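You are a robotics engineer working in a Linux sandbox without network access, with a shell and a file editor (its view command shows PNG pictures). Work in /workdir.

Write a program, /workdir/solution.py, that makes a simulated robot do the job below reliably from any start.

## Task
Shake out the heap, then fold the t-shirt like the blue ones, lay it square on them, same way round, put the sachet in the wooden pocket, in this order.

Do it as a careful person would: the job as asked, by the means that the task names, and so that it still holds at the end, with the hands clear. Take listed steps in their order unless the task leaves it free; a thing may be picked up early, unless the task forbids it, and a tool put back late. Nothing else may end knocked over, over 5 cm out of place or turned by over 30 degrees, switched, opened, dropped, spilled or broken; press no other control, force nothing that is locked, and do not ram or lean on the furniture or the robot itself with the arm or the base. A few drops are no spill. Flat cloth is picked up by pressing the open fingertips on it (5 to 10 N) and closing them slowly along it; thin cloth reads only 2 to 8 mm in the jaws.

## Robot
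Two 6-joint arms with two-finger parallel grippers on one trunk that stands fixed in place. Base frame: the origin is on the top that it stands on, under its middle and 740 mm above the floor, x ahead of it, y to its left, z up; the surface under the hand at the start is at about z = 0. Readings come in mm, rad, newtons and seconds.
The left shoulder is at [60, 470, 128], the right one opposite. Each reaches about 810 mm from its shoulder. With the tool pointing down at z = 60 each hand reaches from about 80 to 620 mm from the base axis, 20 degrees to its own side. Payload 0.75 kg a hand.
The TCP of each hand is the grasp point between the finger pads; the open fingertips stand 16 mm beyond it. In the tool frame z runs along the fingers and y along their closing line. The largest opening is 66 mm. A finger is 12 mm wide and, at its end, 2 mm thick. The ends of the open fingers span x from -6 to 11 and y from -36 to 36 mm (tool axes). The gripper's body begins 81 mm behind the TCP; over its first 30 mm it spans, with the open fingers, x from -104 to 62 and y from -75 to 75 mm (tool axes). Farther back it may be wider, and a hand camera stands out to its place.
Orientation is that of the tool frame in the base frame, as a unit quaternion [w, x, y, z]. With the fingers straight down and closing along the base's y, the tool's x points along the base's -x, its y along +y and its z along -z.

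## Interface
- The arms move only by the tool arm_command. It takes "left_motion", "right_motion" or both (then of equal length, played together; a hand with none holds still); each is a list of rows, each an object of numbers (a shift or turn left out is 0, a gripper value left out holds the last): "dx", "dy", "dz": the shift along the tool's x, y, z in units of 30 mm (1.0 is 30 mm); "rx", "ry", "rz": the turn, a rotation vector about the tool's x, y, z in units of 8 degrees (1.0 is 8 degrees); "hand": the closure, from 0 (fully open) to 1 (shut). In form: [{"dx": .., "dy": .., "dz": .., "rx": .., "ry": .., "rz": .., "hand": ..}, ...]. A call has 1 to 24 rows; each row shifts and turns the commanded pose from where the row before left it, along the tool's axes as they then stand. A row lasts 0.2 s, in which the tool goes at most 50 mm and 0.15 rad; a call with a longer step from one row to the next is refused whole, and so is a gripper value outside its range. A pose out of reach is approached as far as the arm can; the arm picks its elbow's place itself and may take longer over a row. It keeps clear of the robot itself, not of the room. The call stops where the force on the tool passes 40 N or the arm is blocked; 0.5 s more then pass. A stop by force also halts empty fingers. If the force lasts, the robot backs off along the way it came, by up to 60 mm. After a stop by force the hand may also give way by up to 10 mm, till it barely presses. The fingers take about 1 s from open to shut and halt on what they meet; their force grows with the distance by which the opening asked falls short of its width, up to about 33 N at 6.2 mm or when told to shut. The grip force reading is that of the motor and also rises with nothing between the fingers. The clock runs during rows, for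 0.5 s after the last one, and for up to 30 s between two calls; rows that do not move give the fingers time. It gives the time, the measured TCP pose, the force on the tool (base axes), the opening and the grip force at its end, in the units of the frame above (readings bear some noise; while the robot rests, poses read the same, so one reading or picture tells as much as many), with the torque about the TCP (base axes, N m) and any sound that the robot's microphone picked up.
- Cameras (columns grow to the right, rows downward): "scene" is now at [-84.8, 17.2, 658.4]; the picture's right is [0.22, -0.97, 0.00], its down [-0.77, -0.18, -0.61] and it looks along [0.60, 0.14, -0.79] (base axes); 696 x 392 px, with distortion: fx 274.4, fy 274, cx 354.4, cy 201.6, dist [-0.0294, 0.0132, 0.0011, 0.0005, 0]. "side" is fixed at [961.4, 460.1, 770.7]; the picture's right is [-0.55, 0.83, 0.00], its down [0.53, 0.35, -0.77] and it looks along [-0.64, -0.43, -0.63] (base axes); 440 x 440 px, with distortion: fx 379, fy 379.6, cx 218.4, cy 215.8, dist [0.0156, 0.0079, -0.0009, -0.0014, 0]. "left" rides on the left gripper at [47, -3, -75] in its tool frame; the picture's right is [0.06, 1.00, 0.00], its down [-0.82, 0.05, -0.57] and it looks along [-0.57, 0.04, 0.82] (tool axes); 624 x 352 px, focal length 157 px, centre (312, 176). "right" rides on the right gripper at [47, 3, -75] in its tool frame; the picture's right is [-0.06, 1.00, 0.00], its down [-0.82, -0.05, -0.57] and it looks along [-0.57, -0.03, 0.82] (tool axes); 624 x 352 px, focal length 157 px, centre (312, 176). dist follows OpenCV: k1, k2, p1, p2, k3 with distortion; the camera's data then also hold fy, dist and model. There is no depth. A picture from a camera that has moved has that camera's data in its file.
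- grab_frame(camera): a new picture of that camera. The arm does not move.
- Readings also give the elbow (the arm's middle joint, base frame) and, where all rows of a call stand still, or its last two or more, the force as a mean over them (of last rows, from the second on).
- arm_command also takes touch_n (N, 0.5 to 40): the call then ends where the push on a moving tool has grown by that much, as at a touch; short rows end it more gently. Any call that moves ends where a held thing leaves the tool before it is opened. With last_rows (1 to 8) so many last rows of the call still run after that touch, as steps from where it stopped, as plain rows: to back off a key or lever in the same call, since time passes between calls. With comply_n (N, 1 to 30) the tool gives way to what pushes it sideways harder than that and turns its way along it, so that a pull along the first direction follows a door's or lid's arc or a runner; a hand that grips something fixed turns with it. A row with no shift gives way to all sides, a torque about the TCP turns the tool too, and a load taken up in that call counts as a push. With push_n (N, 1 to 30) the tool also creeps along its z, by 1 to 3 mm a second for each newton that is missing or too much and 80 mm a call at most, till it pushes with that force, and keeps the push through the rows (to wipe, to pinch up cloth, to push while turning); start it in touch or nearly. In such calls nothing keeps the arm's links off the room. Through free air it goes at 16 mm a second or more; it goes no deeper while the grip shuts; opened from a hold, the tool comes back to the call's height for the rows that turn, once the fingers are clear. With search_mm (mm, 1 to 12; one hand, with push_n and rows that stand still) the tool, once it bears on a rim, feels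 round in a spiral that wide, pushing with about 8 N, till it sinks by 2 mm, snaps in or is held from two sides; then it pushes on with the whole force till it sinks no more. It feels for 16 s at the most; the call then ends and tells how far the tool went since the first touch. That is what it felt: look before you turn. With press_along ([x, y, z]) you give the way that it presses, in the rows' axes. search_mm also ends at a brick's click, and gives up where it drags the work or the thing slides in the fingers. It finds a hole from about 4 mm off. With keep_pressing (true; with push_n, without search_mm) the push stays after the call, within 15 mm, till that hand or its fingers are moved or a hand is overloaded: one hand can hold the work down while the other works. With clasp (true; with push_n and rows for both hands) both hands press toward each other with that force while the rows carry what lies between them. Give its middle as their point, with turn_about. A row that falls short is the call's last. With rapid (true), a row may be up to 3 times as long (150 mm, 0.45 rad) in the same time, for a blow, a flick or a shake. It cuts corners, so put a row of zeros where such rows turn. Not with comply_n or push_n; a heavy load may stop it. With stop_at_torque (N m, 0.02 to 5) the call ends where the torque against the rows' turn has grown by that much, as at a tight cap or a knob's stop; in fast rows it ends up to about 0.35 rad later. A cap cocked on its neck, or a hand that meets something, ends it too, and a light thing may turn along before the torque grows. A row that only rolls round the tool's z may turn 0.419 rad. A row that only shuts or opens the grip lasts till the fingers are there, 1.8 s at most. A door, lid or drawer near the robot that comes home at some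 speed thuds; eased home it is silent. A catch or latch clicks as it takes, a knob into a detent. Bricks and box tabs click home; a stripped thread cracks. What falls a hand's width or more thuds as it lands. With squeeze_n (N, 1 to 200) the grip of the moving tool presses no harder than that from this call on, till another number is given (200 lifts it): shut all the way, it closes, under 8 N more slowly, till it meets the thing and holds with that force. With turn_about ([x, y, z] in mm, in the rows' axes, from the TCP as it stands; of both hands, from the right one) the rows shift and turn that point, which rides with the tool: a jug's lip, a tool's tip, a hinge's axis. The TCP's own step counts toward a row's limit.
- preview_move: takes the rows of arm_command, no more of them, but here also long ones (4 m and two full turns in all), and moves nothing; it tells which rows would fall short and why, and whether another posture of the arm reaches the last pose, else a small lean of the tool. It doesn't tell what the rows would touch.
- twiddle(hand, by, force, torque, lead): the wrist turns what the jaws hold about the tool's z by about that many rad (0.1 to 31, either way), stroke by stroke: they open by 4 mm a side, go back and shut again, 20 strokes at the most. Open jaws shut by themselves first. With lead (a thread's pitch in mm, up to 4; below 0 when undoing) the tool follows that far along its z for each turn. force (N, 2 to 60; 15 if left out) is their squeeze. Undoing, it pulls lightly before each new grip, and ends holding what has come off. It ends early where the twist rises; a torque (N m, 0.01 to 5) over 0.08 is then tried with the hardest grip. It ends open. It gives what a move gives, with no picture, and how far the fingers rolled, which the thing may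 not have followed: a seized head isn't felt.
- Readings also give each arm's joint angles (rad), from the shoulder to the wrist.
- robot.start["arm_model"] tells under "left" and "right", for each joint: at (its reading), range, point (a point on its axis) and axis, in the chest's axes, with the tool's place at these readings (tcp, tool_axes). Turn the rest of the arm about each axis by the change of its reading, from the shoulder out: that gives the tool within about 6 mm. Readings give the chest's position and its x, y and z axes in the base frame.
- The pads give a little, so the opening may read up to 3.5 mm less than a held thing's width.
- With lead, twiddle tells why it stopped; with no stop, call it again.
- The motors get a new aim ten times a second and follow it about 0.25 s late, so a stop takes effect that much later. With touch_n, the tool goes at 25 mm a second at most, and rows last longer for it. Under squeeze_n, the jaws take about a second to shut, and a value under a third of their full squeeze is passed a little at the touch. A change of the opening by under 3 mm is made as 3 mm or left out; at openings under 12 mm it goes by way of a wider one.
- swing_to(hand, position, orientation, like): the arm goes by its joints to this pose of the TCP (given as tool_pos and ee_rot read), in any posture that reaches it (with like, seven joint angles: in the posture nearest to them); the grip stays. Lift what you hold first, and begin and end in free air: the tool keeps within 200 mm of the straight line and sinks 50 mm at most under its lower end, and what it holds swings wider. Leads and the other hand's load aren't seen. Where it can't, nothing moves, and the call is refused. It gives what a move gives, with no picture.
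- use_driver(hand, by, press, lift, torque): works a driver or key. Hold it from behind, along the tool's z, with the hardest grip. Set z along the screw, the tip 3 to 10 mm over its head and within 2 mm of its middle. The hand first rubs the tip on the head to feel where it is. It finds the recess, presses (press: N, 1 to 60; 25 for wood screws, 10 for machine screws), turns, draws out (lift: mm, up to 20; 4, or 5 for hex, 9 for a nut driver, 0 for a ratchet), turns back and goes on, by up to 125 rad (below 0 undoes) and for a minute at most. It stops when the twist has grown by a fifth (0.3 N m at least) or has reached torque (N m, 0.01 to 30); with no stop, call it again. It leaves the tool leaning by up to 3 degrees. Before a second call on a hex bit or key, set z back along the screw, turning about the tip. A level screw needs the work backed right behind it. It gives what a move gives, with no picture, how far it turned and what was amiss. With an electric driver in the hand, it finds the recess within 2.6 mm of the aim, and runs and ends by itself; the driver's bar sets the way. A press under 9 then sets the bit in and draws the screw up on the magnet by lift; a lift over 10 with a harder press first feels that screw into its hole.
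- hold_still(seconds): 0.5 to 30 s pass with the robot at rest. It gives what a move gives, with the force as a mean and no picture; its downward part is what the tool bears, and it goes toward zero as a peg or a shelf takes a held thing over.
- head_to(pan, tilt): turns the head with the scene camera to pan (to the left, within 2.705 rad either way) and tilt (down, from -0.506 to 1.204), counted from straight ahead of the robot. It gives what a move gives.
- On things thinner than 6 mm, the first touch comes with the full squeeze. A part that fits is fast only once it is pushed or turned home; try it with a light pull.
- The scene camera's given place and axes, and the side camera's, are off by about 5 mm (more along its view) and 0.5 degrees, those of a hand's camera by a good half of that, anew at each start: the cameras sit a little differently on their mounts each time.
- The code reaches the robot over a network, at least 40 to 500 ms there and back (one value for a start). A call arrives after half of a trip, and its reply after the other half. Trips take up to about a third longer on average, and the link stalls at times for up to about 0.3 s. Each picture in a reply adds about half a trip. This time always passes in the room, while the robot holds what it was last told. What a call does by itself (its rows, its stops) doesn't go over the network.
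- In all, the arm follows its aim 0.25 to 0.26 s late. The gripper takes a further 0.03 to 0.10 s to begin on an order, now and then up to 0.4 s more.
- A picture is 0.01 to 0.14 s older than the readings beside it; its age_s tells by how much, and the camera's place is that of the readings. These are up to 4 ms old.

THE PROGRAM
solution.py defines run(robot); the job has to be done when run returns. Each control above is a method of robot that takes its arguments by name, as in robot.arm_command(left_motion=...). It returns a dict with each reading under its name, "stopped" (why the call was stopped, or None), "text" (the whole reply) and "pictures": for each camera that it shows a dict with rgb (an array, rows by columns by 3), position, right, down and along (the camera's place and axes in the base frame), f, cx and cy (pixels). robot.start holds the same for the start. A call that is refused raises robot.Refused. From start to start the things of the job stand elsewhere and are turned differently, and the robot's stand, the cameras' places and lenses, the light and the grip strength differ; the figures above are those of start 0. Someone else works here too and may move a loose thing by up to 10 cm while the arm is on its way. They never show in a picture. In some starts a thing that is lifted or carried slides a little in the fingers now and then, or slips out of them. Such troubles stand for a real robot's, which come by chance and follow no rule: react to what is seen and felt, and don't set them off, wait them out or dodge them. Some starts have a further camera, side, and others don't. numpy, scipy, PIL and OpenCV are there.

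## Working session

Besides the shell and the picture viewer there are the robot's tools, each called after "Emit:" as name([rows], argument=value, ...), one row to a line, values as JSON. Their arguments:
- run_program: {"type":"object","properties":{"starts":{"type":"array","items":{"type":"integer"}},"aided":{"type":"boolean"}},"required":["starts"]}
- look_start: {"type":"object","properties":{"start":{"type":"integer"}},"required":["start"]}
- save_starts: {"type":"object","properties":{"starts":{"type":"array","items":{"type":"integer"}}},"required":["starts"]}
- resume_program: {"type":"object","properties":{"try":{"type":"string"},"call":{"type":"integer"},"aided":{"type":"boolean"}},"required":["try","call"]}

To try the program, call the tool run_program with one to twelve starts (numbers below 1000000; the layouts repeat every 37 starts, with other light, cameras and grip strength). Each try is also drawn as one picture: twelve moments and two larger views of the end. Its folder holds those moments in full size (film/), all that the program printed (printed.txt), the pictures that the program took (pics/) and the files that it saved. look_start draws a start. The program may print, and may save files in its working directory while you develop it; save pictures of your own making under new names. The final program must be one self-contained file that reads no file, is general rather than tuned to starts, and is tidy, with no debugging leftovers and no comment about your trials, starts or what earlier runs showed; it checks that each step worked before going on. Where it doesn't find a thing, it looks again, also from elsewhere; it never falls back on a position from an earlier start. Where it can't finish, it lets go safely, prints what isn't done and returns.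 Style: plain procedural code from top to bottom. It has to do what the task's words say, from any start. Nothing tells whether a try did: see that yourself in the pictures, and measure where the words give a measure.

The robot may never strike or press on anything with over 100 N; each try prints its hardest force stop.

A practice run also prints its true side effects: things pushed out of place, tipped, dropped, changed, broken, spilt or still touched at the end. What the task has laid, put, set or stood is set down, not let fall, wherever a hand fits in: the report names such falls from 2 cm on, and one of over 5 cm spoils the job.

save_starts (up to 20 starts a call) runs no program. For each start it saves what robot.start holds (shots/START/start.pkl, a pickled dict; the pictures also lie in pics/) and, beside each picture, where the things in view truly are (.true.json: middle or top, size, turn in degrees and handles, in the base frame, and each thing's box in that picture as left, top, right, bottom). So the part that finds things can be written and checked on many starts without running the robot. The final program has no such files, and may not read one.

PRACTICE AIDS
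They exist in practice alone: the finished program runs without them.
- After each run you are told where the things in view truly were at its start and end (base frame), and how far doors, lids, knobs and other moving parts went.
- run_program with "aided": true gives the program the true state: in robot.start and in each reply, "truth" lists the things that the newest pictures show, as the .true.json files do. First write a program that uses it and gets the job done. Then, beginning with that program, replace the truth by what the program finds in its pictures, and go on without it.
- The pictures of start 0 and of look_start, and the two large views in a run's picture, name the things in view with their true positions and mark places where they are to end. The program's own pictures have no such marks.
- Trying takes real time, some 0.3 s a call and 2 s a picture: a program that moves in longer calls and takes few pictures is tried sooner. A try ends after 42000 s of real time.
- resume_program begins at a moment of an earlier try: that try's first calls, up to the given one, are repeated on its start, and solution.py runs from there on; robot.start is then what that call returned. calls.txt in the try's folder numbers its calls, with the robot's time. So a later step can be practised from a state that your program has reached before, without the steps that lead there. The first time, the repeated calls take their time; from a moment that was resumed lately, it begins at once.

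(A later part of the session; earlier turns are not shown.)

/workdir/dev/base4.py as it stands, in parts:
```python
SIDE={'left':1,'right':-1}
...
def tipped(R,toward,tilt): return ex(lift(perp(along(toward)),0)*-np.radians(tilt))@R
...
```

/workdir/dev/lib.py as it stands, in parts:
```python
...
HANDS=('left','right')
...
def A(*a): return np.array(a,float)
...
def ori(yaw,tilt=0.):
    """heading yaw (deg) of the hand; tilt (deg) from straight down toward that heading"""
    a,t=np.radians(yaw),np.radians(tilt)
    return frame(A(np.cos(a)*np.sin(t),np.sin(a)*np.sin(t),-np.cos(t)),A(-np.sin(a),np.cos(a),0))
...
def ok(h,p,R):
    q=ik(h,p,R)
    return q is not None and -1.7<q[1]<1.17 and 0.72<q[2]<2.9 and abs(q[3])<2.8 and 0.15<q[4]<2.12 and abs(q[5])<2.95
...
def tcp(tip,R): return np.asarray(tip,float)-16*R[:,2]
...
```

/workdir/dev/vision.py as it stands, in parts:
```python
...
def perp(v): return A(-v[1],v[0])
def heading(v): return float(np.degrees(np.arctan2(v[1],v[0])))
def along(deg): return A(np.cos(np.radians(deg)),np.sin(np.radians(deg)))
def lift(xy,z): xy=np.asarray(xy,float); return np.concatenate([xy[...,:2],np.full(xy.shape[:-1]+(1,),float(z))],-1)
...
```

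```bash
cd /workdir; cat dev/tv.py dev/crop.py dev/fin.py; ls runs | tail -60 | tr '\n' ' '; ls runs/014_start20/pics | tr '\n' ' '; cat runs/014_start20/log.txt | cut -c1-260 | tail -70
```

```text
"""tv.py [-s size] [-c cams] [-k last] runs... : one row per run; scene pictures as top views"""
import sys, glob, json, os, argparse, numpy as np, cv2
sys.path.insert(0,'/workdir/dev')
from lib import *
def load(f):
    c=json.load(open(f[:-4]+'.json')); c={k:(np.array(v,float) if isinstance(v,list) else v) for k,v in c.items()}
    c['rgb']=cv2.imread(f)[:,:,::-1].copy(); return c
if __name__=='__main__':
    ap=argparse.ArgumentParser(); ap.add_argument('-s',type=int,default=330); ap.add_argument('-c',default='scene,side'); ap.add_argument('-k',default=':'); ap.add_argument('-o',default='view/m.png'); ap.add_argument('-w',type=int,default=99)
    ap.add_argument('-b',default='20,680,-420,420'); ap.add_argument('--raw',action='store_true'); ap.add_argument('runs',nargs='+'); a=ap.parse_args()
    b=list(map(float,a.b.split(','))); rows=[]
    for r in a.runs:
        fs=[f for f in sorted(glob.glob(f'{r}/pics/*.png')) if '/000_' not in f and f[:-4].split('_')[-1] in a.c.split(',')]
        fs=eval(f'fs[{a.k}]') if ':' in a.k else [fs[int(i)] for i in a.k.split(',') if -len(fs)<=int(i)<len(fs)]
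        row=[]
        for f in fs:
            c=load(f); im=top(c,5,(b[0],b[1]),(b[2],b[3]),(b[1]-b[0])/a.s) if 'scene' in f and not a.raw and c['along'][2]<-0.7 else c['rgb']
            im=cv2.resize(im,(int(im.shape[1]*a.s/im.shape[0]),a.s),interpolation=cv2.INTER_AREA)[:,:,::-1].copy()
            cv2.putText(im,r.rstrip('/').split('start')[-1]+':'+os.path.basename(f)[:3],(4,16),0,0.55,(0,0,255),2); row.append(im)
        for i in range(0,len(row),a.w): rows.append(np.hstack(row[i:i+a.w]))
    if len(rows)>4 and max(r.shape[1] for r in rows)<1000:
        W=max(r.shape[1] for r in rows); k=2000//W; rows=[np.pad(r,((0,0),(0,W-r.shape[1]),(0,0))) for r in rows]; rows=[np.hstack(rows[i:i+k]) for i in range(0,len(rows),k)]
    W=max(r.shape[1] for r in rows)
    cv2.imwrite(a.o,np.vstack([np.pad(r,((0,0),(0,W-r.shape[1]),(0,0))) for r in rows]))
"""crop.py out size file[:x,y,z,half] ... : crops about a base-frame point (or the yellow blob), enlarged"""
import sys; sys.path.insert(0,'/workdir/dev')
from tv import *
out,size=sys.argv[1],int(sys.argv[2]); ims=[]
for a in sys.argv[3:]:
    f=glob.glob(a)[0]; c=load(f); im=c['rgb']; h=cv2.cvtColor(im,cv2.COLOR_RGB2HSV)
    m=((h[...,0]>20)&(h[...,0]<36)&(h[...,1]>95)&(h[...,2]>50)).astype(np.uint8); m=cv2.morphologyEx(m,cv2.MORPH_OPEN,np.ones((5,5)))
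    n,l,st,ce=cv2.connectedComponentsWithStats(m); k=1+st[1:,4].argmax() if n>1 else 0; x,y,w,hh=st[k,:4]; r=int(max(w,hh)*0.62+6); cx,cy=x+w//2,y+hh//2
    im=np.pad(im,((r,r),(r,r),(0,0)))[cy:cy+2*r,cx:cx+2*r]
    im=cv2.resize(im,(size,size),interpolation=cv2.INTER_CUBIC)[:,:,::-1].copy()
    cv2.putText(im,f.split('start')[-1].replace('/pics/',':')[:-4],(4,16),0,0.55,(0,0,255),2); ims.append(im)
k=max(1,2000//size); k=min(k,len(ims))
while len(ims)%k: ims.append(ims[0]*0)
cv2.imwrite(out,np.vstack([np.hstack(ims[i:i+k]) for i in range(0,len(ims),k)]))
"""fin.py runs.. : last scene picture about the pile, as top view on z=70, with side crop"""
import sys,glob,re; sys.path.insert(0,'/workdir/dev')
from tv import *
ims=[]
for r in sys.argv[1:]:
    f=sorted(glob.glob(r+'/pics/*_scene.png'))[-1]; c=load(f)
    t=json.load(open(f"/workdir/shots/{int(r.rstrip('/').split('start')[-1])%37}/pics/000_scene.true.json"))['things']
    p=[x for x in t if x['name']=='linen board'][0]['centre']
    im=top(c,65,(p[0]-140,p[0]+230),(p[1]-185,p[1]+185),370/400)[:400,:400,::-1].copy()
    cv2.putText(im,r.split('/')[-1],(4,16),0,0.55,(0,0,255),2); ims.append(im)
while len(ims)%4: ims.append(ims[0]*0)
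cv2.imwrite('/workdir/view/m.png',np.vstack([np.hstack(ims[i:i+4]) for i in range(0,len(ims),4)]))
004_start4 005_start17 006_start15 006_start17 006_start32 006_start4 007_start15 007_start17 007_start20 007_start21 007_start26 007_start27 007_start30 007_start32 007_start4 007_start5 007_start6 007_start9 008_start9 009_start6 010_start15 010_start17 010_start20 010_start21 010_start26 010_start27 010_start30 010_start32 010_start4 010_start5 010_start6 010_start9 011_start26 011_start32 011_start35 011_start5 012_start17 012_start20 012_start21 012_start27 012_start30 012_start4 012_start5 012_start6 013_start17 013_start20 013_start21 013_start27 013_start32 013_start4 013_start5 013_start6 014_start17 014_start20 014_start21 014_start27 014_start32 014_start4 014_start5 014_start6 000_left.json 000_left.png 000_right.json 000_right.png 000_scene.json 000_scene.png 000_side.json 000_side.png 003_scene.json 003_scene.png 005_left.json 005_left.png 006_right.json 006_right.png 018_scene.json 018_scene.png 020_left.json 020_left.png 021_right.json 021_right.png 032_scene.json 032_scene.png 034_left.json 034_left.png 035_right.json 035_right.png 047_scene.json 047_scene.png 049_left.json 049_left.png 050_right.json 050_right.png 062_scene.json 062_scene.png 063_side.json 063_side.png 065_left.json 065_left.png 070_scene.json 070_scene.png 073_scene.json 073_scene.png 075_left.json 075_left.png 076_right.json 076_right.png 082_left.json 082_left.png 083_right.json 083_right.png 085_side.json 085_side.png 091_left.json 091_left.png 092_right.json 092_right.png 093_side.json 093_side.png 096_side.json 096_side.png 098_side.json 098_side.png 100_scene.json 100_scene.png 101_side.json 101_side.png 106_scene.json 106_scene.png 107_side.json 107_side.png 110_scene.json 110_scene.png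 111_side.json 111_side.png 113_left.json 113_left.png     r p=[ 188.8 -197.7   16.4] err=[3.1 1.5 8.6] ang=[ 1.8 -1.  -0.1] F=[-0.6, -6.7, 12.7] w=2.3 g=33.0
   fold left [ 55. 142.] [ 55. 142.] 36
   fold right [ 55. 142.] [ 55. 142.] 36
   truth {'centre': [338.0, -39.0, 7.0], 'corners': [[120.0, -139.0, 3.0], [428.0, -235.0, 9.0], [551.0, 19.0, 11.0], [111.0, 40.0, 13.0]], 'top_z': 37.0, 'own_corners': [[123.0, -76.0, 17.0], [124.0, -14.0, 15.0], [401.0, 170.0, 12.0], [438.0, -230.0, 9.0]], 
== sleeves 68.9
   match left [ 2. -6.] miss 38 of 2116
   side, edge [None, -2.0]
   match right [ 2. -6.] miss 24 of 2119
   side, edge [None, -2.0]
   lag {'left': array([ 2.1, -0.5,  7.6]), 'right': array([1.9, 3.1, 7.7])}
[down] t=74.2 stop=None
    l p=[385.  164.9  17.9] err=[ 2.8 -2.1 13.4] ang=[-0.8 -0.8 -0.1] F=[-1.5, 2.4, 18.4] w=26.9 g=0.1
    r p=[ 411.4 -224.2   16.7] err=[ 1.9  4.6 12.1] ang=[ 1.1 -0.6 -0. ] F=[-1.7, -1.7, 17.5] w=27.5 g=1.0
[pinch] t=77.0 stop=None
    l p=[386.5 156.5  18.6] err=[ 3.9 -1.  13.9] ang=[-1.4 -1.1  0.4] F=[-4.2, 5.7, 11.2] w=2.5 g=25.4
    r p=[ 412.5 -218.4   16.5] err=[ 3.5  0.9 11.9] ang=[ 1.3 -1.  -0.4] F=[-5.2, -6.5, 11.1] w=2.1 g=33.2
   fold left [273. 188.] [301. 205.] -21
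   fold right [280. 174.] [303. 178.] 6
   truth {'centre': [341.0, -44.0, 9.0], 'corners': [[112.0, 38.0, 16.0], [120.0, -139.0, 5.0], [520.0, -119.0, 17.0], [515.0, 61.0, 8.0]], 'top_z': 37.0, 'own_corners': [[125.0, -72.0, 16.0], [123.0, -15.0, 16.0], [439.0, -65.0, 8.0], [446.0, -31.0, 29.0]], '
work pose (np.float64(20.974505502838973), array([120., 200.,   0.]), array([699.08082508, 610.56858747]))
== slide 93.2
   board [337.4 383.8  18.6] by hand [337.4 376.3  20.1]
[wall] t=99.2 stop=None
    l p=[355.6 316.   27.3] err=[ 1.9 -2.3  4.7] ang=[-0.6 -0.5  0.2] F=[0.6, 0.1, 2.3] w=5.7 g=32.8
[slid] t=103.8 stop=None
    l p=[119.4 137.   29. ] err=[2.8 4.4 0.4] ang=[ 0.2 -0.6  0.7] F=[-0.2, 4.6, -2.8] w=5.7 g=32.8
   at [120.08183523 195.70075203   1.24568473] goal [120. 200.   0.] torque [0.13, -0.1, 0.14]
   true board [125.0, 192.0, 9.0] 1.0
== hem 108.3 [297.53034538 197.1568885    1.25052246] {'name': 'folded blue t-shirt', 'centre': [302.0, 193.0, 39.0], 'size': [189.0, 229.0, 21.0], 'yaw': 92.0, 'tilt': 0, 'foot_top_z': [29.0, 50.0]}
strip [(20, 93, 89), (80, 91, 91), (140, 93, 97), (200, 95, 97), (260, 93, 92), (320, 95, 89), (380, 96, 95)] ext [-13. -98.] [426.  96.]
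   match left [14.  2.] miss 45 of 2260
   side, edge [None, 2.0]
   match right [ 2. -2.] miss 48 of 2190
   side, edge [None, -5.0]
   lag {'left': array([-0. , -2.4,  6.5]), 'right': array([0.9, 2.8, 8.3])}
[down] t=113.5 stop=None
    l p=[124.9  38.6  18.6] err=[ 1.2 -3.4 13.4] ang=[-1.2 -1.  -0.3] F=[-3.3, 15.1, 23.0] w=30.4 g=0.1
    r p=[ 126.4 -126.8   18.6] err=[ 2.  5. 13.] ang=[ 1.5 -0.8 -0. ] F=[-4.3, -10.3, 24.5] w=31.3 g=0.5
[pinch] t=116.3 stop=None
    l p=[133.4  38.4  18.7] err=[-1.1 -4.  10.5] ang=[-1.2 -0.7 -0.6] F=[-2.7, 2.8, 8.5] w=2.7 g=33.3
    r p=[ 134.2 -127.2   19.2] err=[-1.   4.3 10.7] ang=[ 1.7 -0.9  0.5] F=[-4.4, -3.8, 10.7] w=2.3 g=33.4
   shoulders {'left': np.float64(408.73623515698796), 'right': np.float64(412.2229536898627)} across {'left': np.float64(76.07639150186499), 'right': np.float64(71.98714240934646)} land 377.47959442342534 top 426.01058530992844
   match left [ 2. -4.] miss 52 of 1696
   match right [-12.   4.] miss 23 of 1652
   lag {'left': array([-2.1, -2.2,  3.3]), 'right': array([1.4, 5.1, 9.7])}
[down] t=124.9 stop=None
    l p=[515.8  51.6  25.5] err=[ 0.1 -5.8 18.4] ang=[-1.1 -0.5  0.1] F=[-2.6, 4.0, 13.6] w=38.2 g=0.0
    r p=[ 508.3 -118.3   20.5] err=[ 2.6  6.8 18.5] ang=[ 1.6 -0.6  0.1] F=[-2.6, -3.1, 16.8] w=40.1 g=0.0
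[pinch] t=127.5 stop=None
    l p=[510.9  47.2  25.8] err=[10.6 -2.4 18.7] ang=[-1.9 -1.4  1. ] F=[7.5, -2.4, 12.7] w=4.2 g=33.2
    r p=[ 499.  -114.1   18.9] err=[10.5  3.7 16.9] ang=[ 2.1 -1.5 -1. ] F=[8.9, 2.4, 11.4] w=5.2 g=32.8
   left on the table {'left': 0.0, 'right': 0.0}
   truth {'centre': [406.0, -41.0, 17.0], 'corners': [[321.0, 58.0, 14.0], [316.0, -138.0, 16.0], [468.0, -135.0, 30.0], [514.0, 26.0, 34.0]], 'top_z': 59.0, 'own_corners': [[485.0, -62.0, 39.0], [500.0, 3.0, 26.0], [426.0, -62.0, 7.0], [438.0, -30.0, 20.0]], 
== lay 128.6
   hang 182.12787356972333 collar 48.530990886503105 v {'left': np.float64(78.07639150186498), 'right': np.float64(-73.98714240934648)}
[laid] t=137.8 stop=None
    l p=[232.  273.6  96. ] err=[ 1.  -1.3  5.4] ang=[-1.  -0.6  0.1] F=[0.6, 1.3, 2.9] w=4.0 g=32.9
    r p=[227.7 117.8  91.9] err=[4.5 1.7 3.2] ang=[-0.1 -0.7  0.1] F=[1.7, 4.8, 0.8] w=4.6 g=32.7
   on pile {'collar': np.float64(-79.8), 'far': np.float64(110.4), 'near_v': np.float64(54.5), 'far_v': np.float64(4.6), 'width': np.float64(136.3)}
   truth {'centre': [313.0, 195.0, 65.0], 'corners': [[224.0, 111.0, 80.0], [401.0, 93.0, 61.0], [404.0, 293.0, 55.0], [243.0, 290.0, 84.0]], 'top_z': 105.0, 'own_corners': [[220.0, 171.0, 83.0], [237.0, 231.0, 80.0], [326.0, 195.0, 66.0], [288.0, 200.0, 55.0]
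[laid] t=145.5 stop=None
    l p=[233.2 248.8  95.9] err=[ 1.6 -1.1  5.3] ang=[-0.9 -0.5 -0.1] F=[0.1, 0.1, 2.2] w=4.0 g=32.7
    r p=[227.3  92.6  85.7] err=[ 3.5  1.5 -3. ] ang=[-0.5 -0.3  0. ] F=[1.6, 5.8, 0.1] w=4.6 g=33.3
   on pile {'collar': np.float64(-83.5), 'far': np.float64(109.4), 'near_v': np.float64(22.5), 'far_v': np.float64(-17.7), 'width': np.float64(148.1)}
   truth {'centre': [312.0, 175.0, 63.0], 'corners': [[235.0, 260.0, 67.0], [224.0, 86.0, 74.0], [401.0, 78.0, 51.0], [402.0, 276.0, 67.0]], 'top_z': 105.0, 'own_corners': [[219.0, 146.0, 77.0], [236.0, 204.0, 73.0], [327.0, 176.0, 64.0], [288.0, 177.0, 55.0]]
[set] t=146.8 stop=None
    l p=[229.2 248.3  78.1] err=[ 1.6 -1.5  5.5] ang=[-0.9 -0.7 -0. ] F=[0.6, 0.1, 3.1] w=4.0 g=33.2
    r p=[223.8  93.   79.8] err=[4.  2.  9.1] ang=[ 0.5 -0.8  0. ] F=[1.8, 3.4, 2.1] w=4.6 g=33.0
   truth {'centre': [309.0, 174.0, 61.0], 'corners': [[215.0, 260.0, 60.0], [204.0, 79.0, 52.0], [397.0, 76.0, 52.0], [402.0, 275.0, 68.0]], 'top_z': 90.0, 'own_corners': [[207.0, 146.0, 59.0], [223.0, 204.0, 63.0], [326.0, 175.0, 63.0], [286.0, 176.0, 55.0]],
   on pile {'collar': np.float64(-112.1), 'far': np.float64(107.4), 'near_v': np.float64(-15.9), 'far_v': np.float64(-12.9), 'width': np.float64(203.6)}
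```

```bash
cd /workdir; fs=""; for s in 20 5 6 27; do fs="$fs $(ls runs/014_start$s/pics/*_side.png | tail -1) $(ls runs/014_start$s/pics/*_scene.png | tail -1)"; done; python3 dev/crop.py view/m.png 480 $fs; for s in 20 5 6 27; do ls runs/014_start$s/pics/*_left.png | tail -1; done
```

```text
runs/014_start20/pics/113_left.png
runs/014_start5/pics/117_left.png
runs/014_start6/pics/120_left.png
runs/014_start27/pics/119_left.png
```

View /workdir/view/m.png

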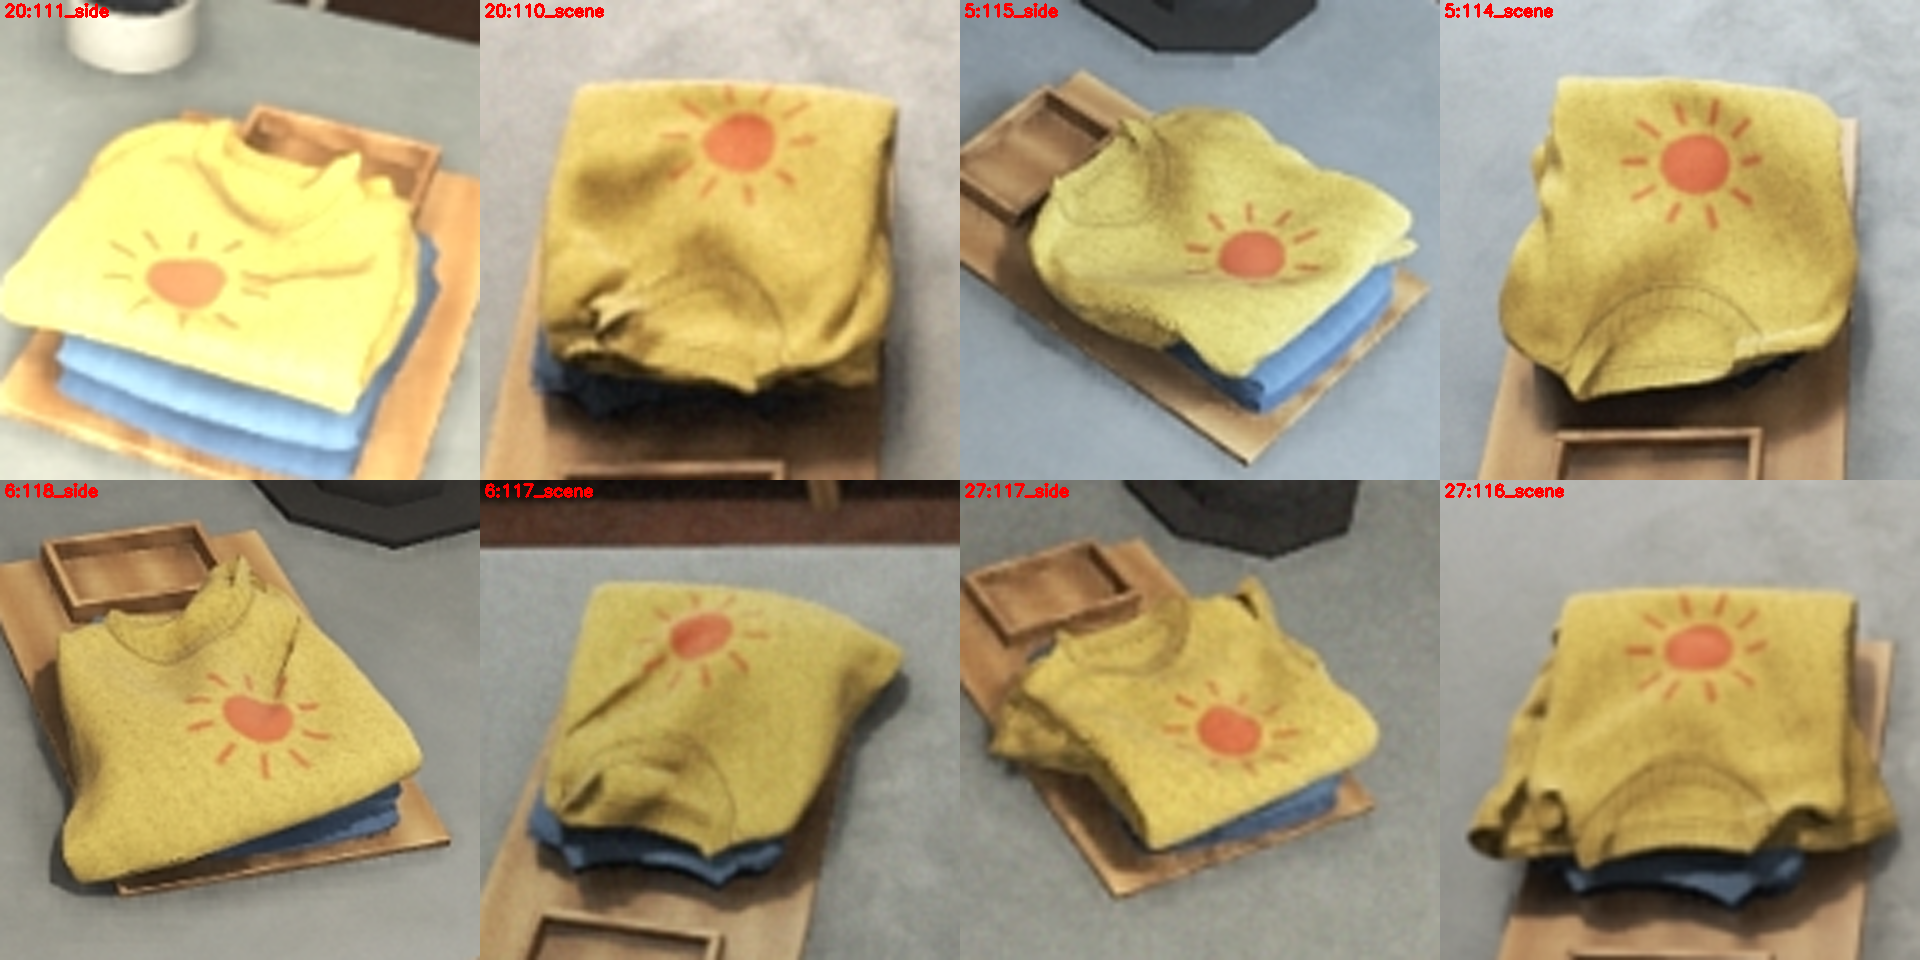

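```bash
cd /workdir; grep -n "def fold_top\|def fold_half\|^def " dev/task2.py | tr '\n' ' '; echo; ls runs/010_start20/pics | grep png | tr '\n' ' '; grep -n "==" runs/010_start20/log.txt
```

```text
5:def tr(): 8:def closure(mm): return 1-mm/66 9:def tipped(R,toward,tilt): return ex(lift(perp(along(toward)),0)*-np.radians(tilt))@R 10:def reach(h,points,head,least=0,toward=None,most=56): 16:def aloft(h,xy,z,least,pace=None): 18:def within(h,p,R): 24:def way(h,xy,z,R,grip=None,pace=None): return at(xy,z,within(h,lift(xy,z),R),grip,pace) 25:def aim(h): p,R=S['cmd'][h]; return p+16*R[:,2],R 26:def park_pose(h): return at((200,420*SIDE[h]),265,ori(-25*SIDE[h],20),None,FAST) 27:def raised(h,z,pace=None): p,R=aim(h); return way(h,p,max(p[2],z),R,None,pace) 28:def look(): 30:def hand_view(h,z): 37:def match_view(h,c,shirt,target): 50:def edge_along(c,p,out,span): 56:def hold(h,edge,out,bite,gap=8.,tilt=0.,**more): 60:def middle(g,edge): return edge+g['out']*(g['gap']-g['bite'])/2 61:def holding(hands): return all(S['r'][h+'_gripper_width']>0.7 for h in hands) 62:def hover(T,G,z): 68:def press_shut(T,G,surface=3.): 83:def pinch(shirt,G,surface=3.,z=3.,top=0.): 96:def let_go(hands,opening=24,sweep=None): 103:def shake(times,drop=80): 108:def choose_place(cam): 119:def spread_heap(cam,shirt): 141:def lay_from_hem(shirt,a,b): 154:def spot(x,h,u,v): return place(A(u,v*SIDE[h]),x) 155:def rim(shirt,x,h): return to_frame(outline(shirt,2.),x)*[1,SIDE[h]] 156:def width_at(P,u): return P[np.abs(P[:,0]-u)<5,1].max() 157:def outward(x,h): return perp(along(x[2]))*SIDE[h] 158:def free_sleeves(shirt,x): 172:def turn_over(h,x,u,L,line,R,top): 185:def fold_sleeves(shirt,x): 196:def fold_corners(shirt,x): 209:def measure_strip(shirt,x): 215:def fold_hem(shirt,x): 236:def carry(cam,x,pile): 255:def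 job(robot): 281:def run(robot): 
000_left.png 000_right.png 000_scene.png 000_side.png 003_scene.png 005_left.png 006_right.png 019_scene.png 021_left.png 022_right.png 030_side.png 034_scene.png 036_left.png 037_right.png 043_side.png 045_left.png 050_right.png 054_scene.png 056_left.png 057_right.png 063_scene.png 064_side.png 066_left.png 067_right.png 073_scene.png 075_side.png 077_scene.png 078_side.png 080_left.png 086_side.png 087_scene.png 089_side.png 090_left.png 093_scene.png 094_side.png 096_left.png 35:== fold_sleeves 46.6
55:== fold_corners 68.2
73:== hem 78.0
90:== carry 92.9 None
```

```bash
cd /workdir; cat > dev/t8.py <<'E'
import sys,glob,cv2,numpy as np,re
rows=[]
for s in sys.argv[1:]:
    fs=sorted(glob.glob(f'runs/014_start{s}/pics/*.png'))
    sides=[f for f in fs if 'side' in f]
    # regrip pictures: second side picture after strip
    i=[k for k,f in enumerate(fs) if 'side' in f][3]
    sel=[f for f in fs[i-2:i+2]]
    row=[]
    for f in sel:
        im=cv2.imread(f)
        if 'side' in f:
            h=cv2.cvtColor(im,cv2.COLOR_BGR2HSV); m=(h[...,0]>20)&(h[...,0]<36)&(h[...,1]>95); y,x=np.nonzero(m); cx,cy=int(np.median(x)),int(np.median(y))
            im=np.pad(im,((90,90),(90,90),(0,0)))[cy+20:cy+160,cx+10:cx+170]; im=cv2.resize(im,(366,320),interpolation=cv2.INTER_CUBIC)
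        else: im=cv2.resize(im,(567,320))
        cv2.putText(im,s+':'+f.split('/')[-1][:-4],(4,16),0,0.55,(0,0,255),2); row.append(im)
    rows.append(np.hstack(row))
W=max(r.shape[1] for r in rows); cv2.imwrite('view/m.png',np.vstack([np.pad(r,((0,0),(0,W-r.shape[1]),(0,0))) for r in rows]))
E
python3 dev/t8.py 20 4 21 32
```

```text
(no output)
```

View /workdir/view/m.png

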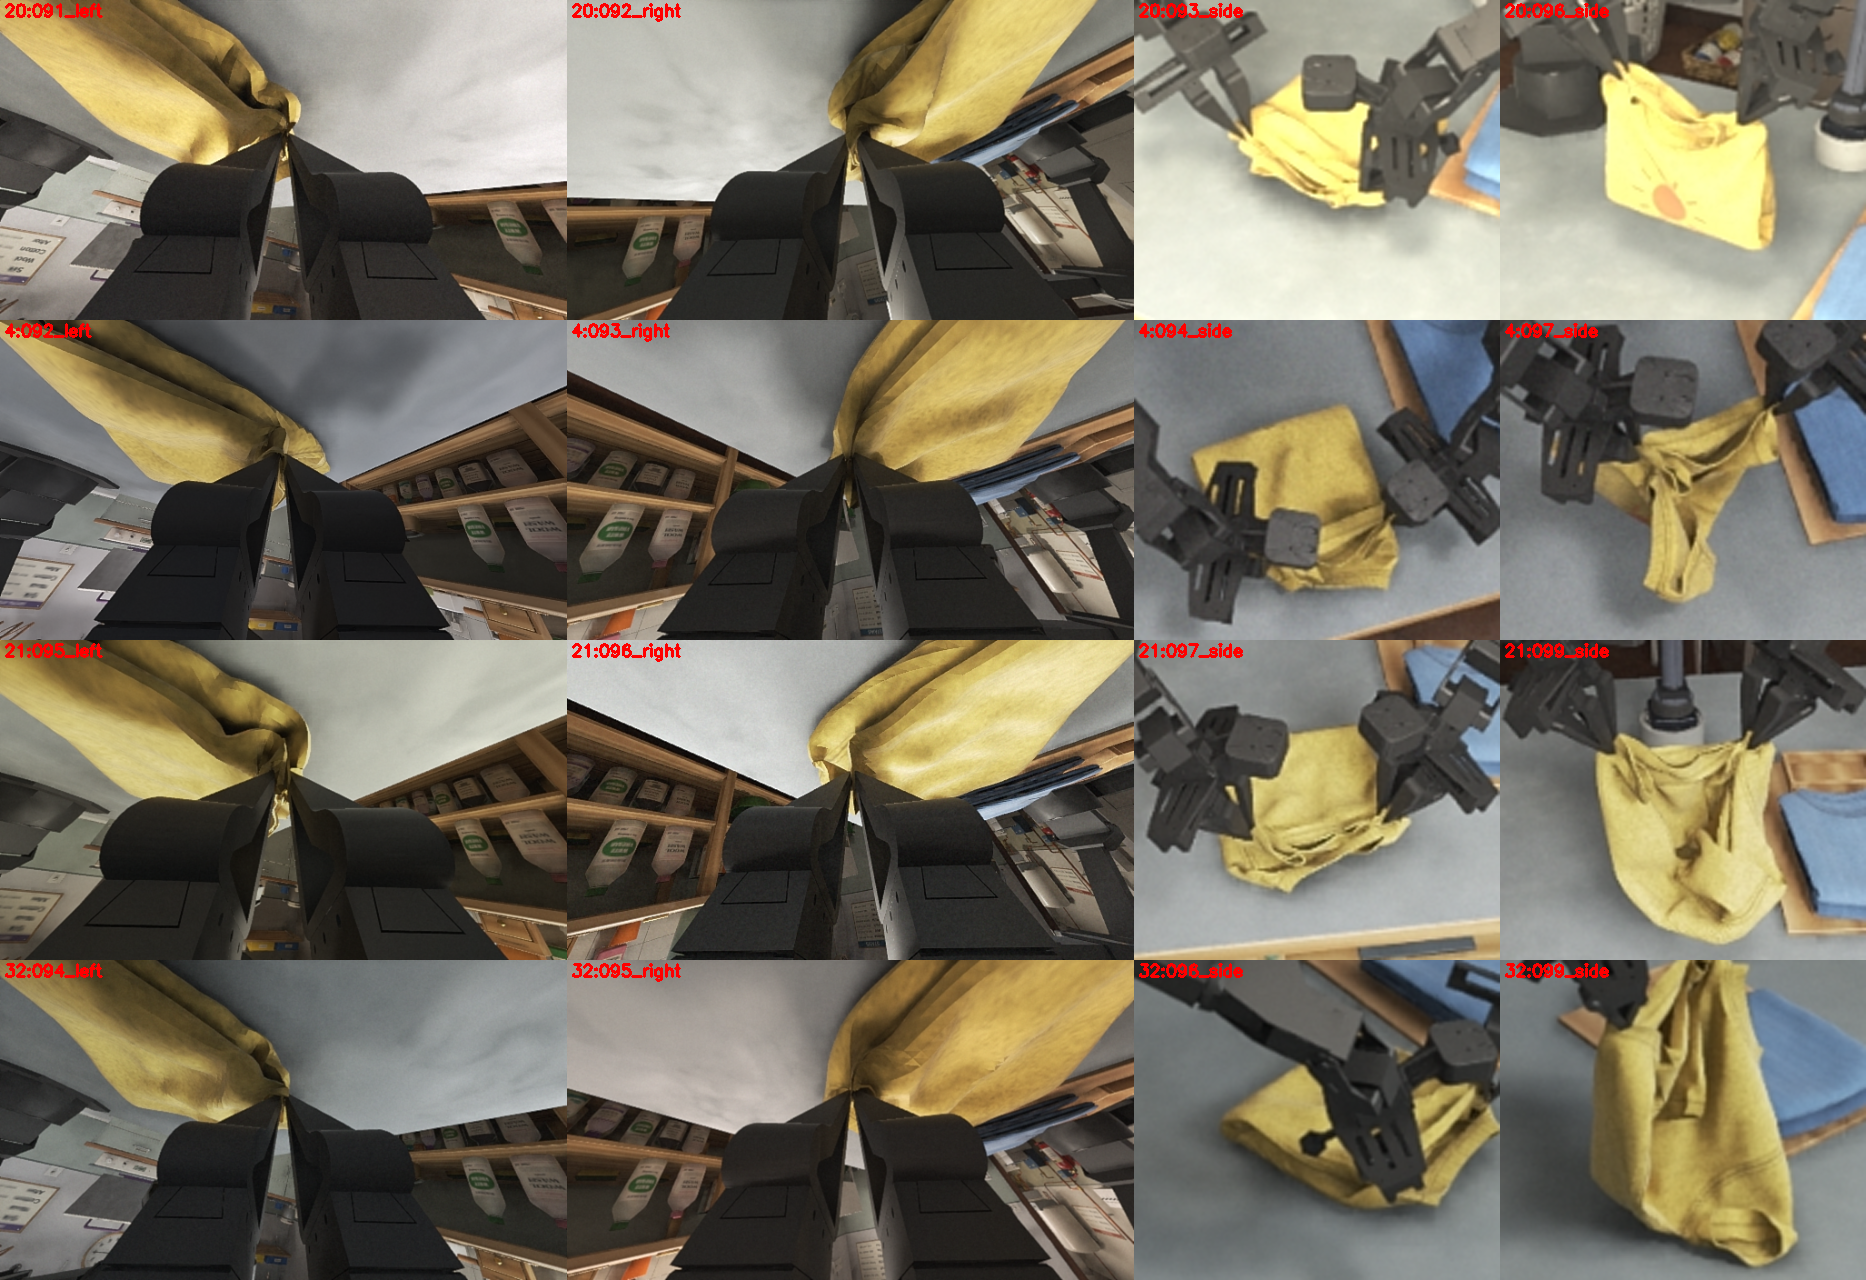

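```bash
cd /workdir; cat > dev/t9.py <<'E'
import sys; sys.path.insert(0,'/workdir/dev')
import numpy as np
src=''.join(open('/workdir/dev/'+f).read() for f in('lib.py','vision.py','base4.py')); exec(src)
def log(*a): pass
def scoop_ori(h,out,slope,lean):
    c=lift(out*np.cos(np.radians(slope)),-np.sin(np.radians(slope)))
    head=heading(perp(out)*-SIDE[h])
    return tipped(ori(head,lean),heading(-out),slope)
for h in HANDS:
  for X in (450,490,530):
    for yaw in (0,20,35,50):
        row=[]
        for slope in (20,28,36,45):
            p=A(X,-50+72*SIDE[h],0); out=along(yaw*SIDE[h]); res='   --     '
            for lean in range(20,62,2):
                R=scoop_ori(h,out,slope,lean)
                if ok(h,tcp(p,R),R) and ok(h,tcp(p+A(0,0,50),R),R):
                    pts=np.array([[68,s*22,-78] for s in(-1,1)]+[[s*20,t*75,-97] for s in(-1,1) for t in(-1,1)])
                    zmin=(pts@R.T)[:,2].min()+15*np.sin(np.radians(slope))
                    res=f'{lean:3d} z={zmin:3.0f} '; break
            row.append(res)
        print(h,X,yaw,row)
E
python3 dev/t9.py; cat runs/014_start20/calls.txt | sed -n 66,84p | cut -c1-150
```

```text
left 450 0 [' 28 z= 32 ', ' 34 z= 20 ', ' 40 z=  9 ', ' 44 z= -3 ']
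left 450 20 [' 20 z= 45 ', ' 20 z= 41 ', ' 22 z= 31 ', ' 26 z= 13 ']
left 450 35 [' 20 z= 45 ', ' 20 z= 41 ', ' 20 z= 33 ', ' 20 z= 17 ']
left 450 50 [' 20 z= 45 ', ' 20 z= 41 ', ' 20 z= 33 ', ' 20 z= 17 ']
left 490 0 [' 40 z= 13 ', ' 46 z=  1 ', ' 52 z= -9 ', ' 58 z=-18 ']
left 490 20 [' 26 z= 35 ', ' 28 z= 29 ', ' 32 z= 20 ', ' 36 z=  5 ']
left 490 35 [' 20 z= 45 ', ' 20 z= 41 ', ' 22 z= 31 ', ' 24 z= 14 ']
left 490 50 [' 20 z= 45 ', ' 20 z= 41 ', ' 20 z= 33 ', ' 20 z= 17 ']
left 530 0 [' 54 z=-11 ', ' 60 z=-21 ', '   --     ', '   --     ']
left 530 20 [' 36 z= 19 ', ' 38 z= 14 ', ' 42 z=  6 ', ' 46 z= -5 ']
left 530 35 [' 26 z= 35 ', ' 28 z= 29 ', ' 30 z= 23 ', ' 32 z=  8 ']
left 530 50 [' 22 z= 42 ', ' 22 z= 38 ', ' 22 z= 31 ', ' 22 z= 16 ']
right 450 0 [' 20 z= 45 ', ' 20 z= 41 ', ' 20 z= 33 ', ' 28 z= 11 ']
right 450 20 [' 20 z= 45 ', ' 20 z= 41 ', ' 20 z= 33 ', ' 20 z= 17 ']
right 450 35 [' 20 z= 45 ', ' 20 z= 41 ', ' 20 z= 33 ', ' 20 z= 17 ']
right 450 50 [' 20 z= 45 ', ' 20 z= 41 ', ' 20 z= 33 ', ' 20 z= 17 ']
right 490 0 [' 20 z= 45 ', ' 28 z= 29 ', ' 36 z= 15 ', ' 42 z= -1 ']
right 490 20 [' 20 z= 45 ', ' 20 z= 41 ', ' 20 z= 33 ', ' 22 z= 16 ']
right 490 35 [' 20 z= 45 ', ' 20 z= 41 ', ' 20 z= 33 ', ' 20 z= 17 ']
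right 490 50 [' 20 z= 45 ', ' 20 z= 41 ', ' 20 z= 33 ', ' 20 z= 17 ']
right 530 0 [' 34 z= 23 ', ' 44 z=  5 ', ' 50 z= -6 ', ' 56 z=-16 ']
right 530 20 [' 20 z= 45 ', ' 24 z= 35 ', ' 30 z= 23 ', ' 34 z=  7 ']
right 530 35 [' 20 z= 45 ', ' 20 z= 41 ', ' 20 z= 33 ', ' 22 z= 16 ']
right 530 50 [' 20 z= 45 ', ' 20 z= 41 ', ' 20 z= 33 ', ' 20 z= 17 ']
66 116.3 s arm_command
67 120.8 s arm_command
68 120.9 s grab_frame
69 121.2 s grab_frame
70 122.3 s arm_command
71 122.4 s grab_frame
72 123.8 s arm_command
73 124.9 s arm_command
74 127.5 s arm_command
75 128.6 s arm_command
76 128.7 s grab_frame
77 128.9 s grab_frame
78 129.2 s grab_frame
79 131.6 s arm_command
80 131.6 s grab_frame
81 134.1 s arm_command
82 134.2 s grab_frame
83 137.8 s arm_command
84 137.8 s grab_frame
```

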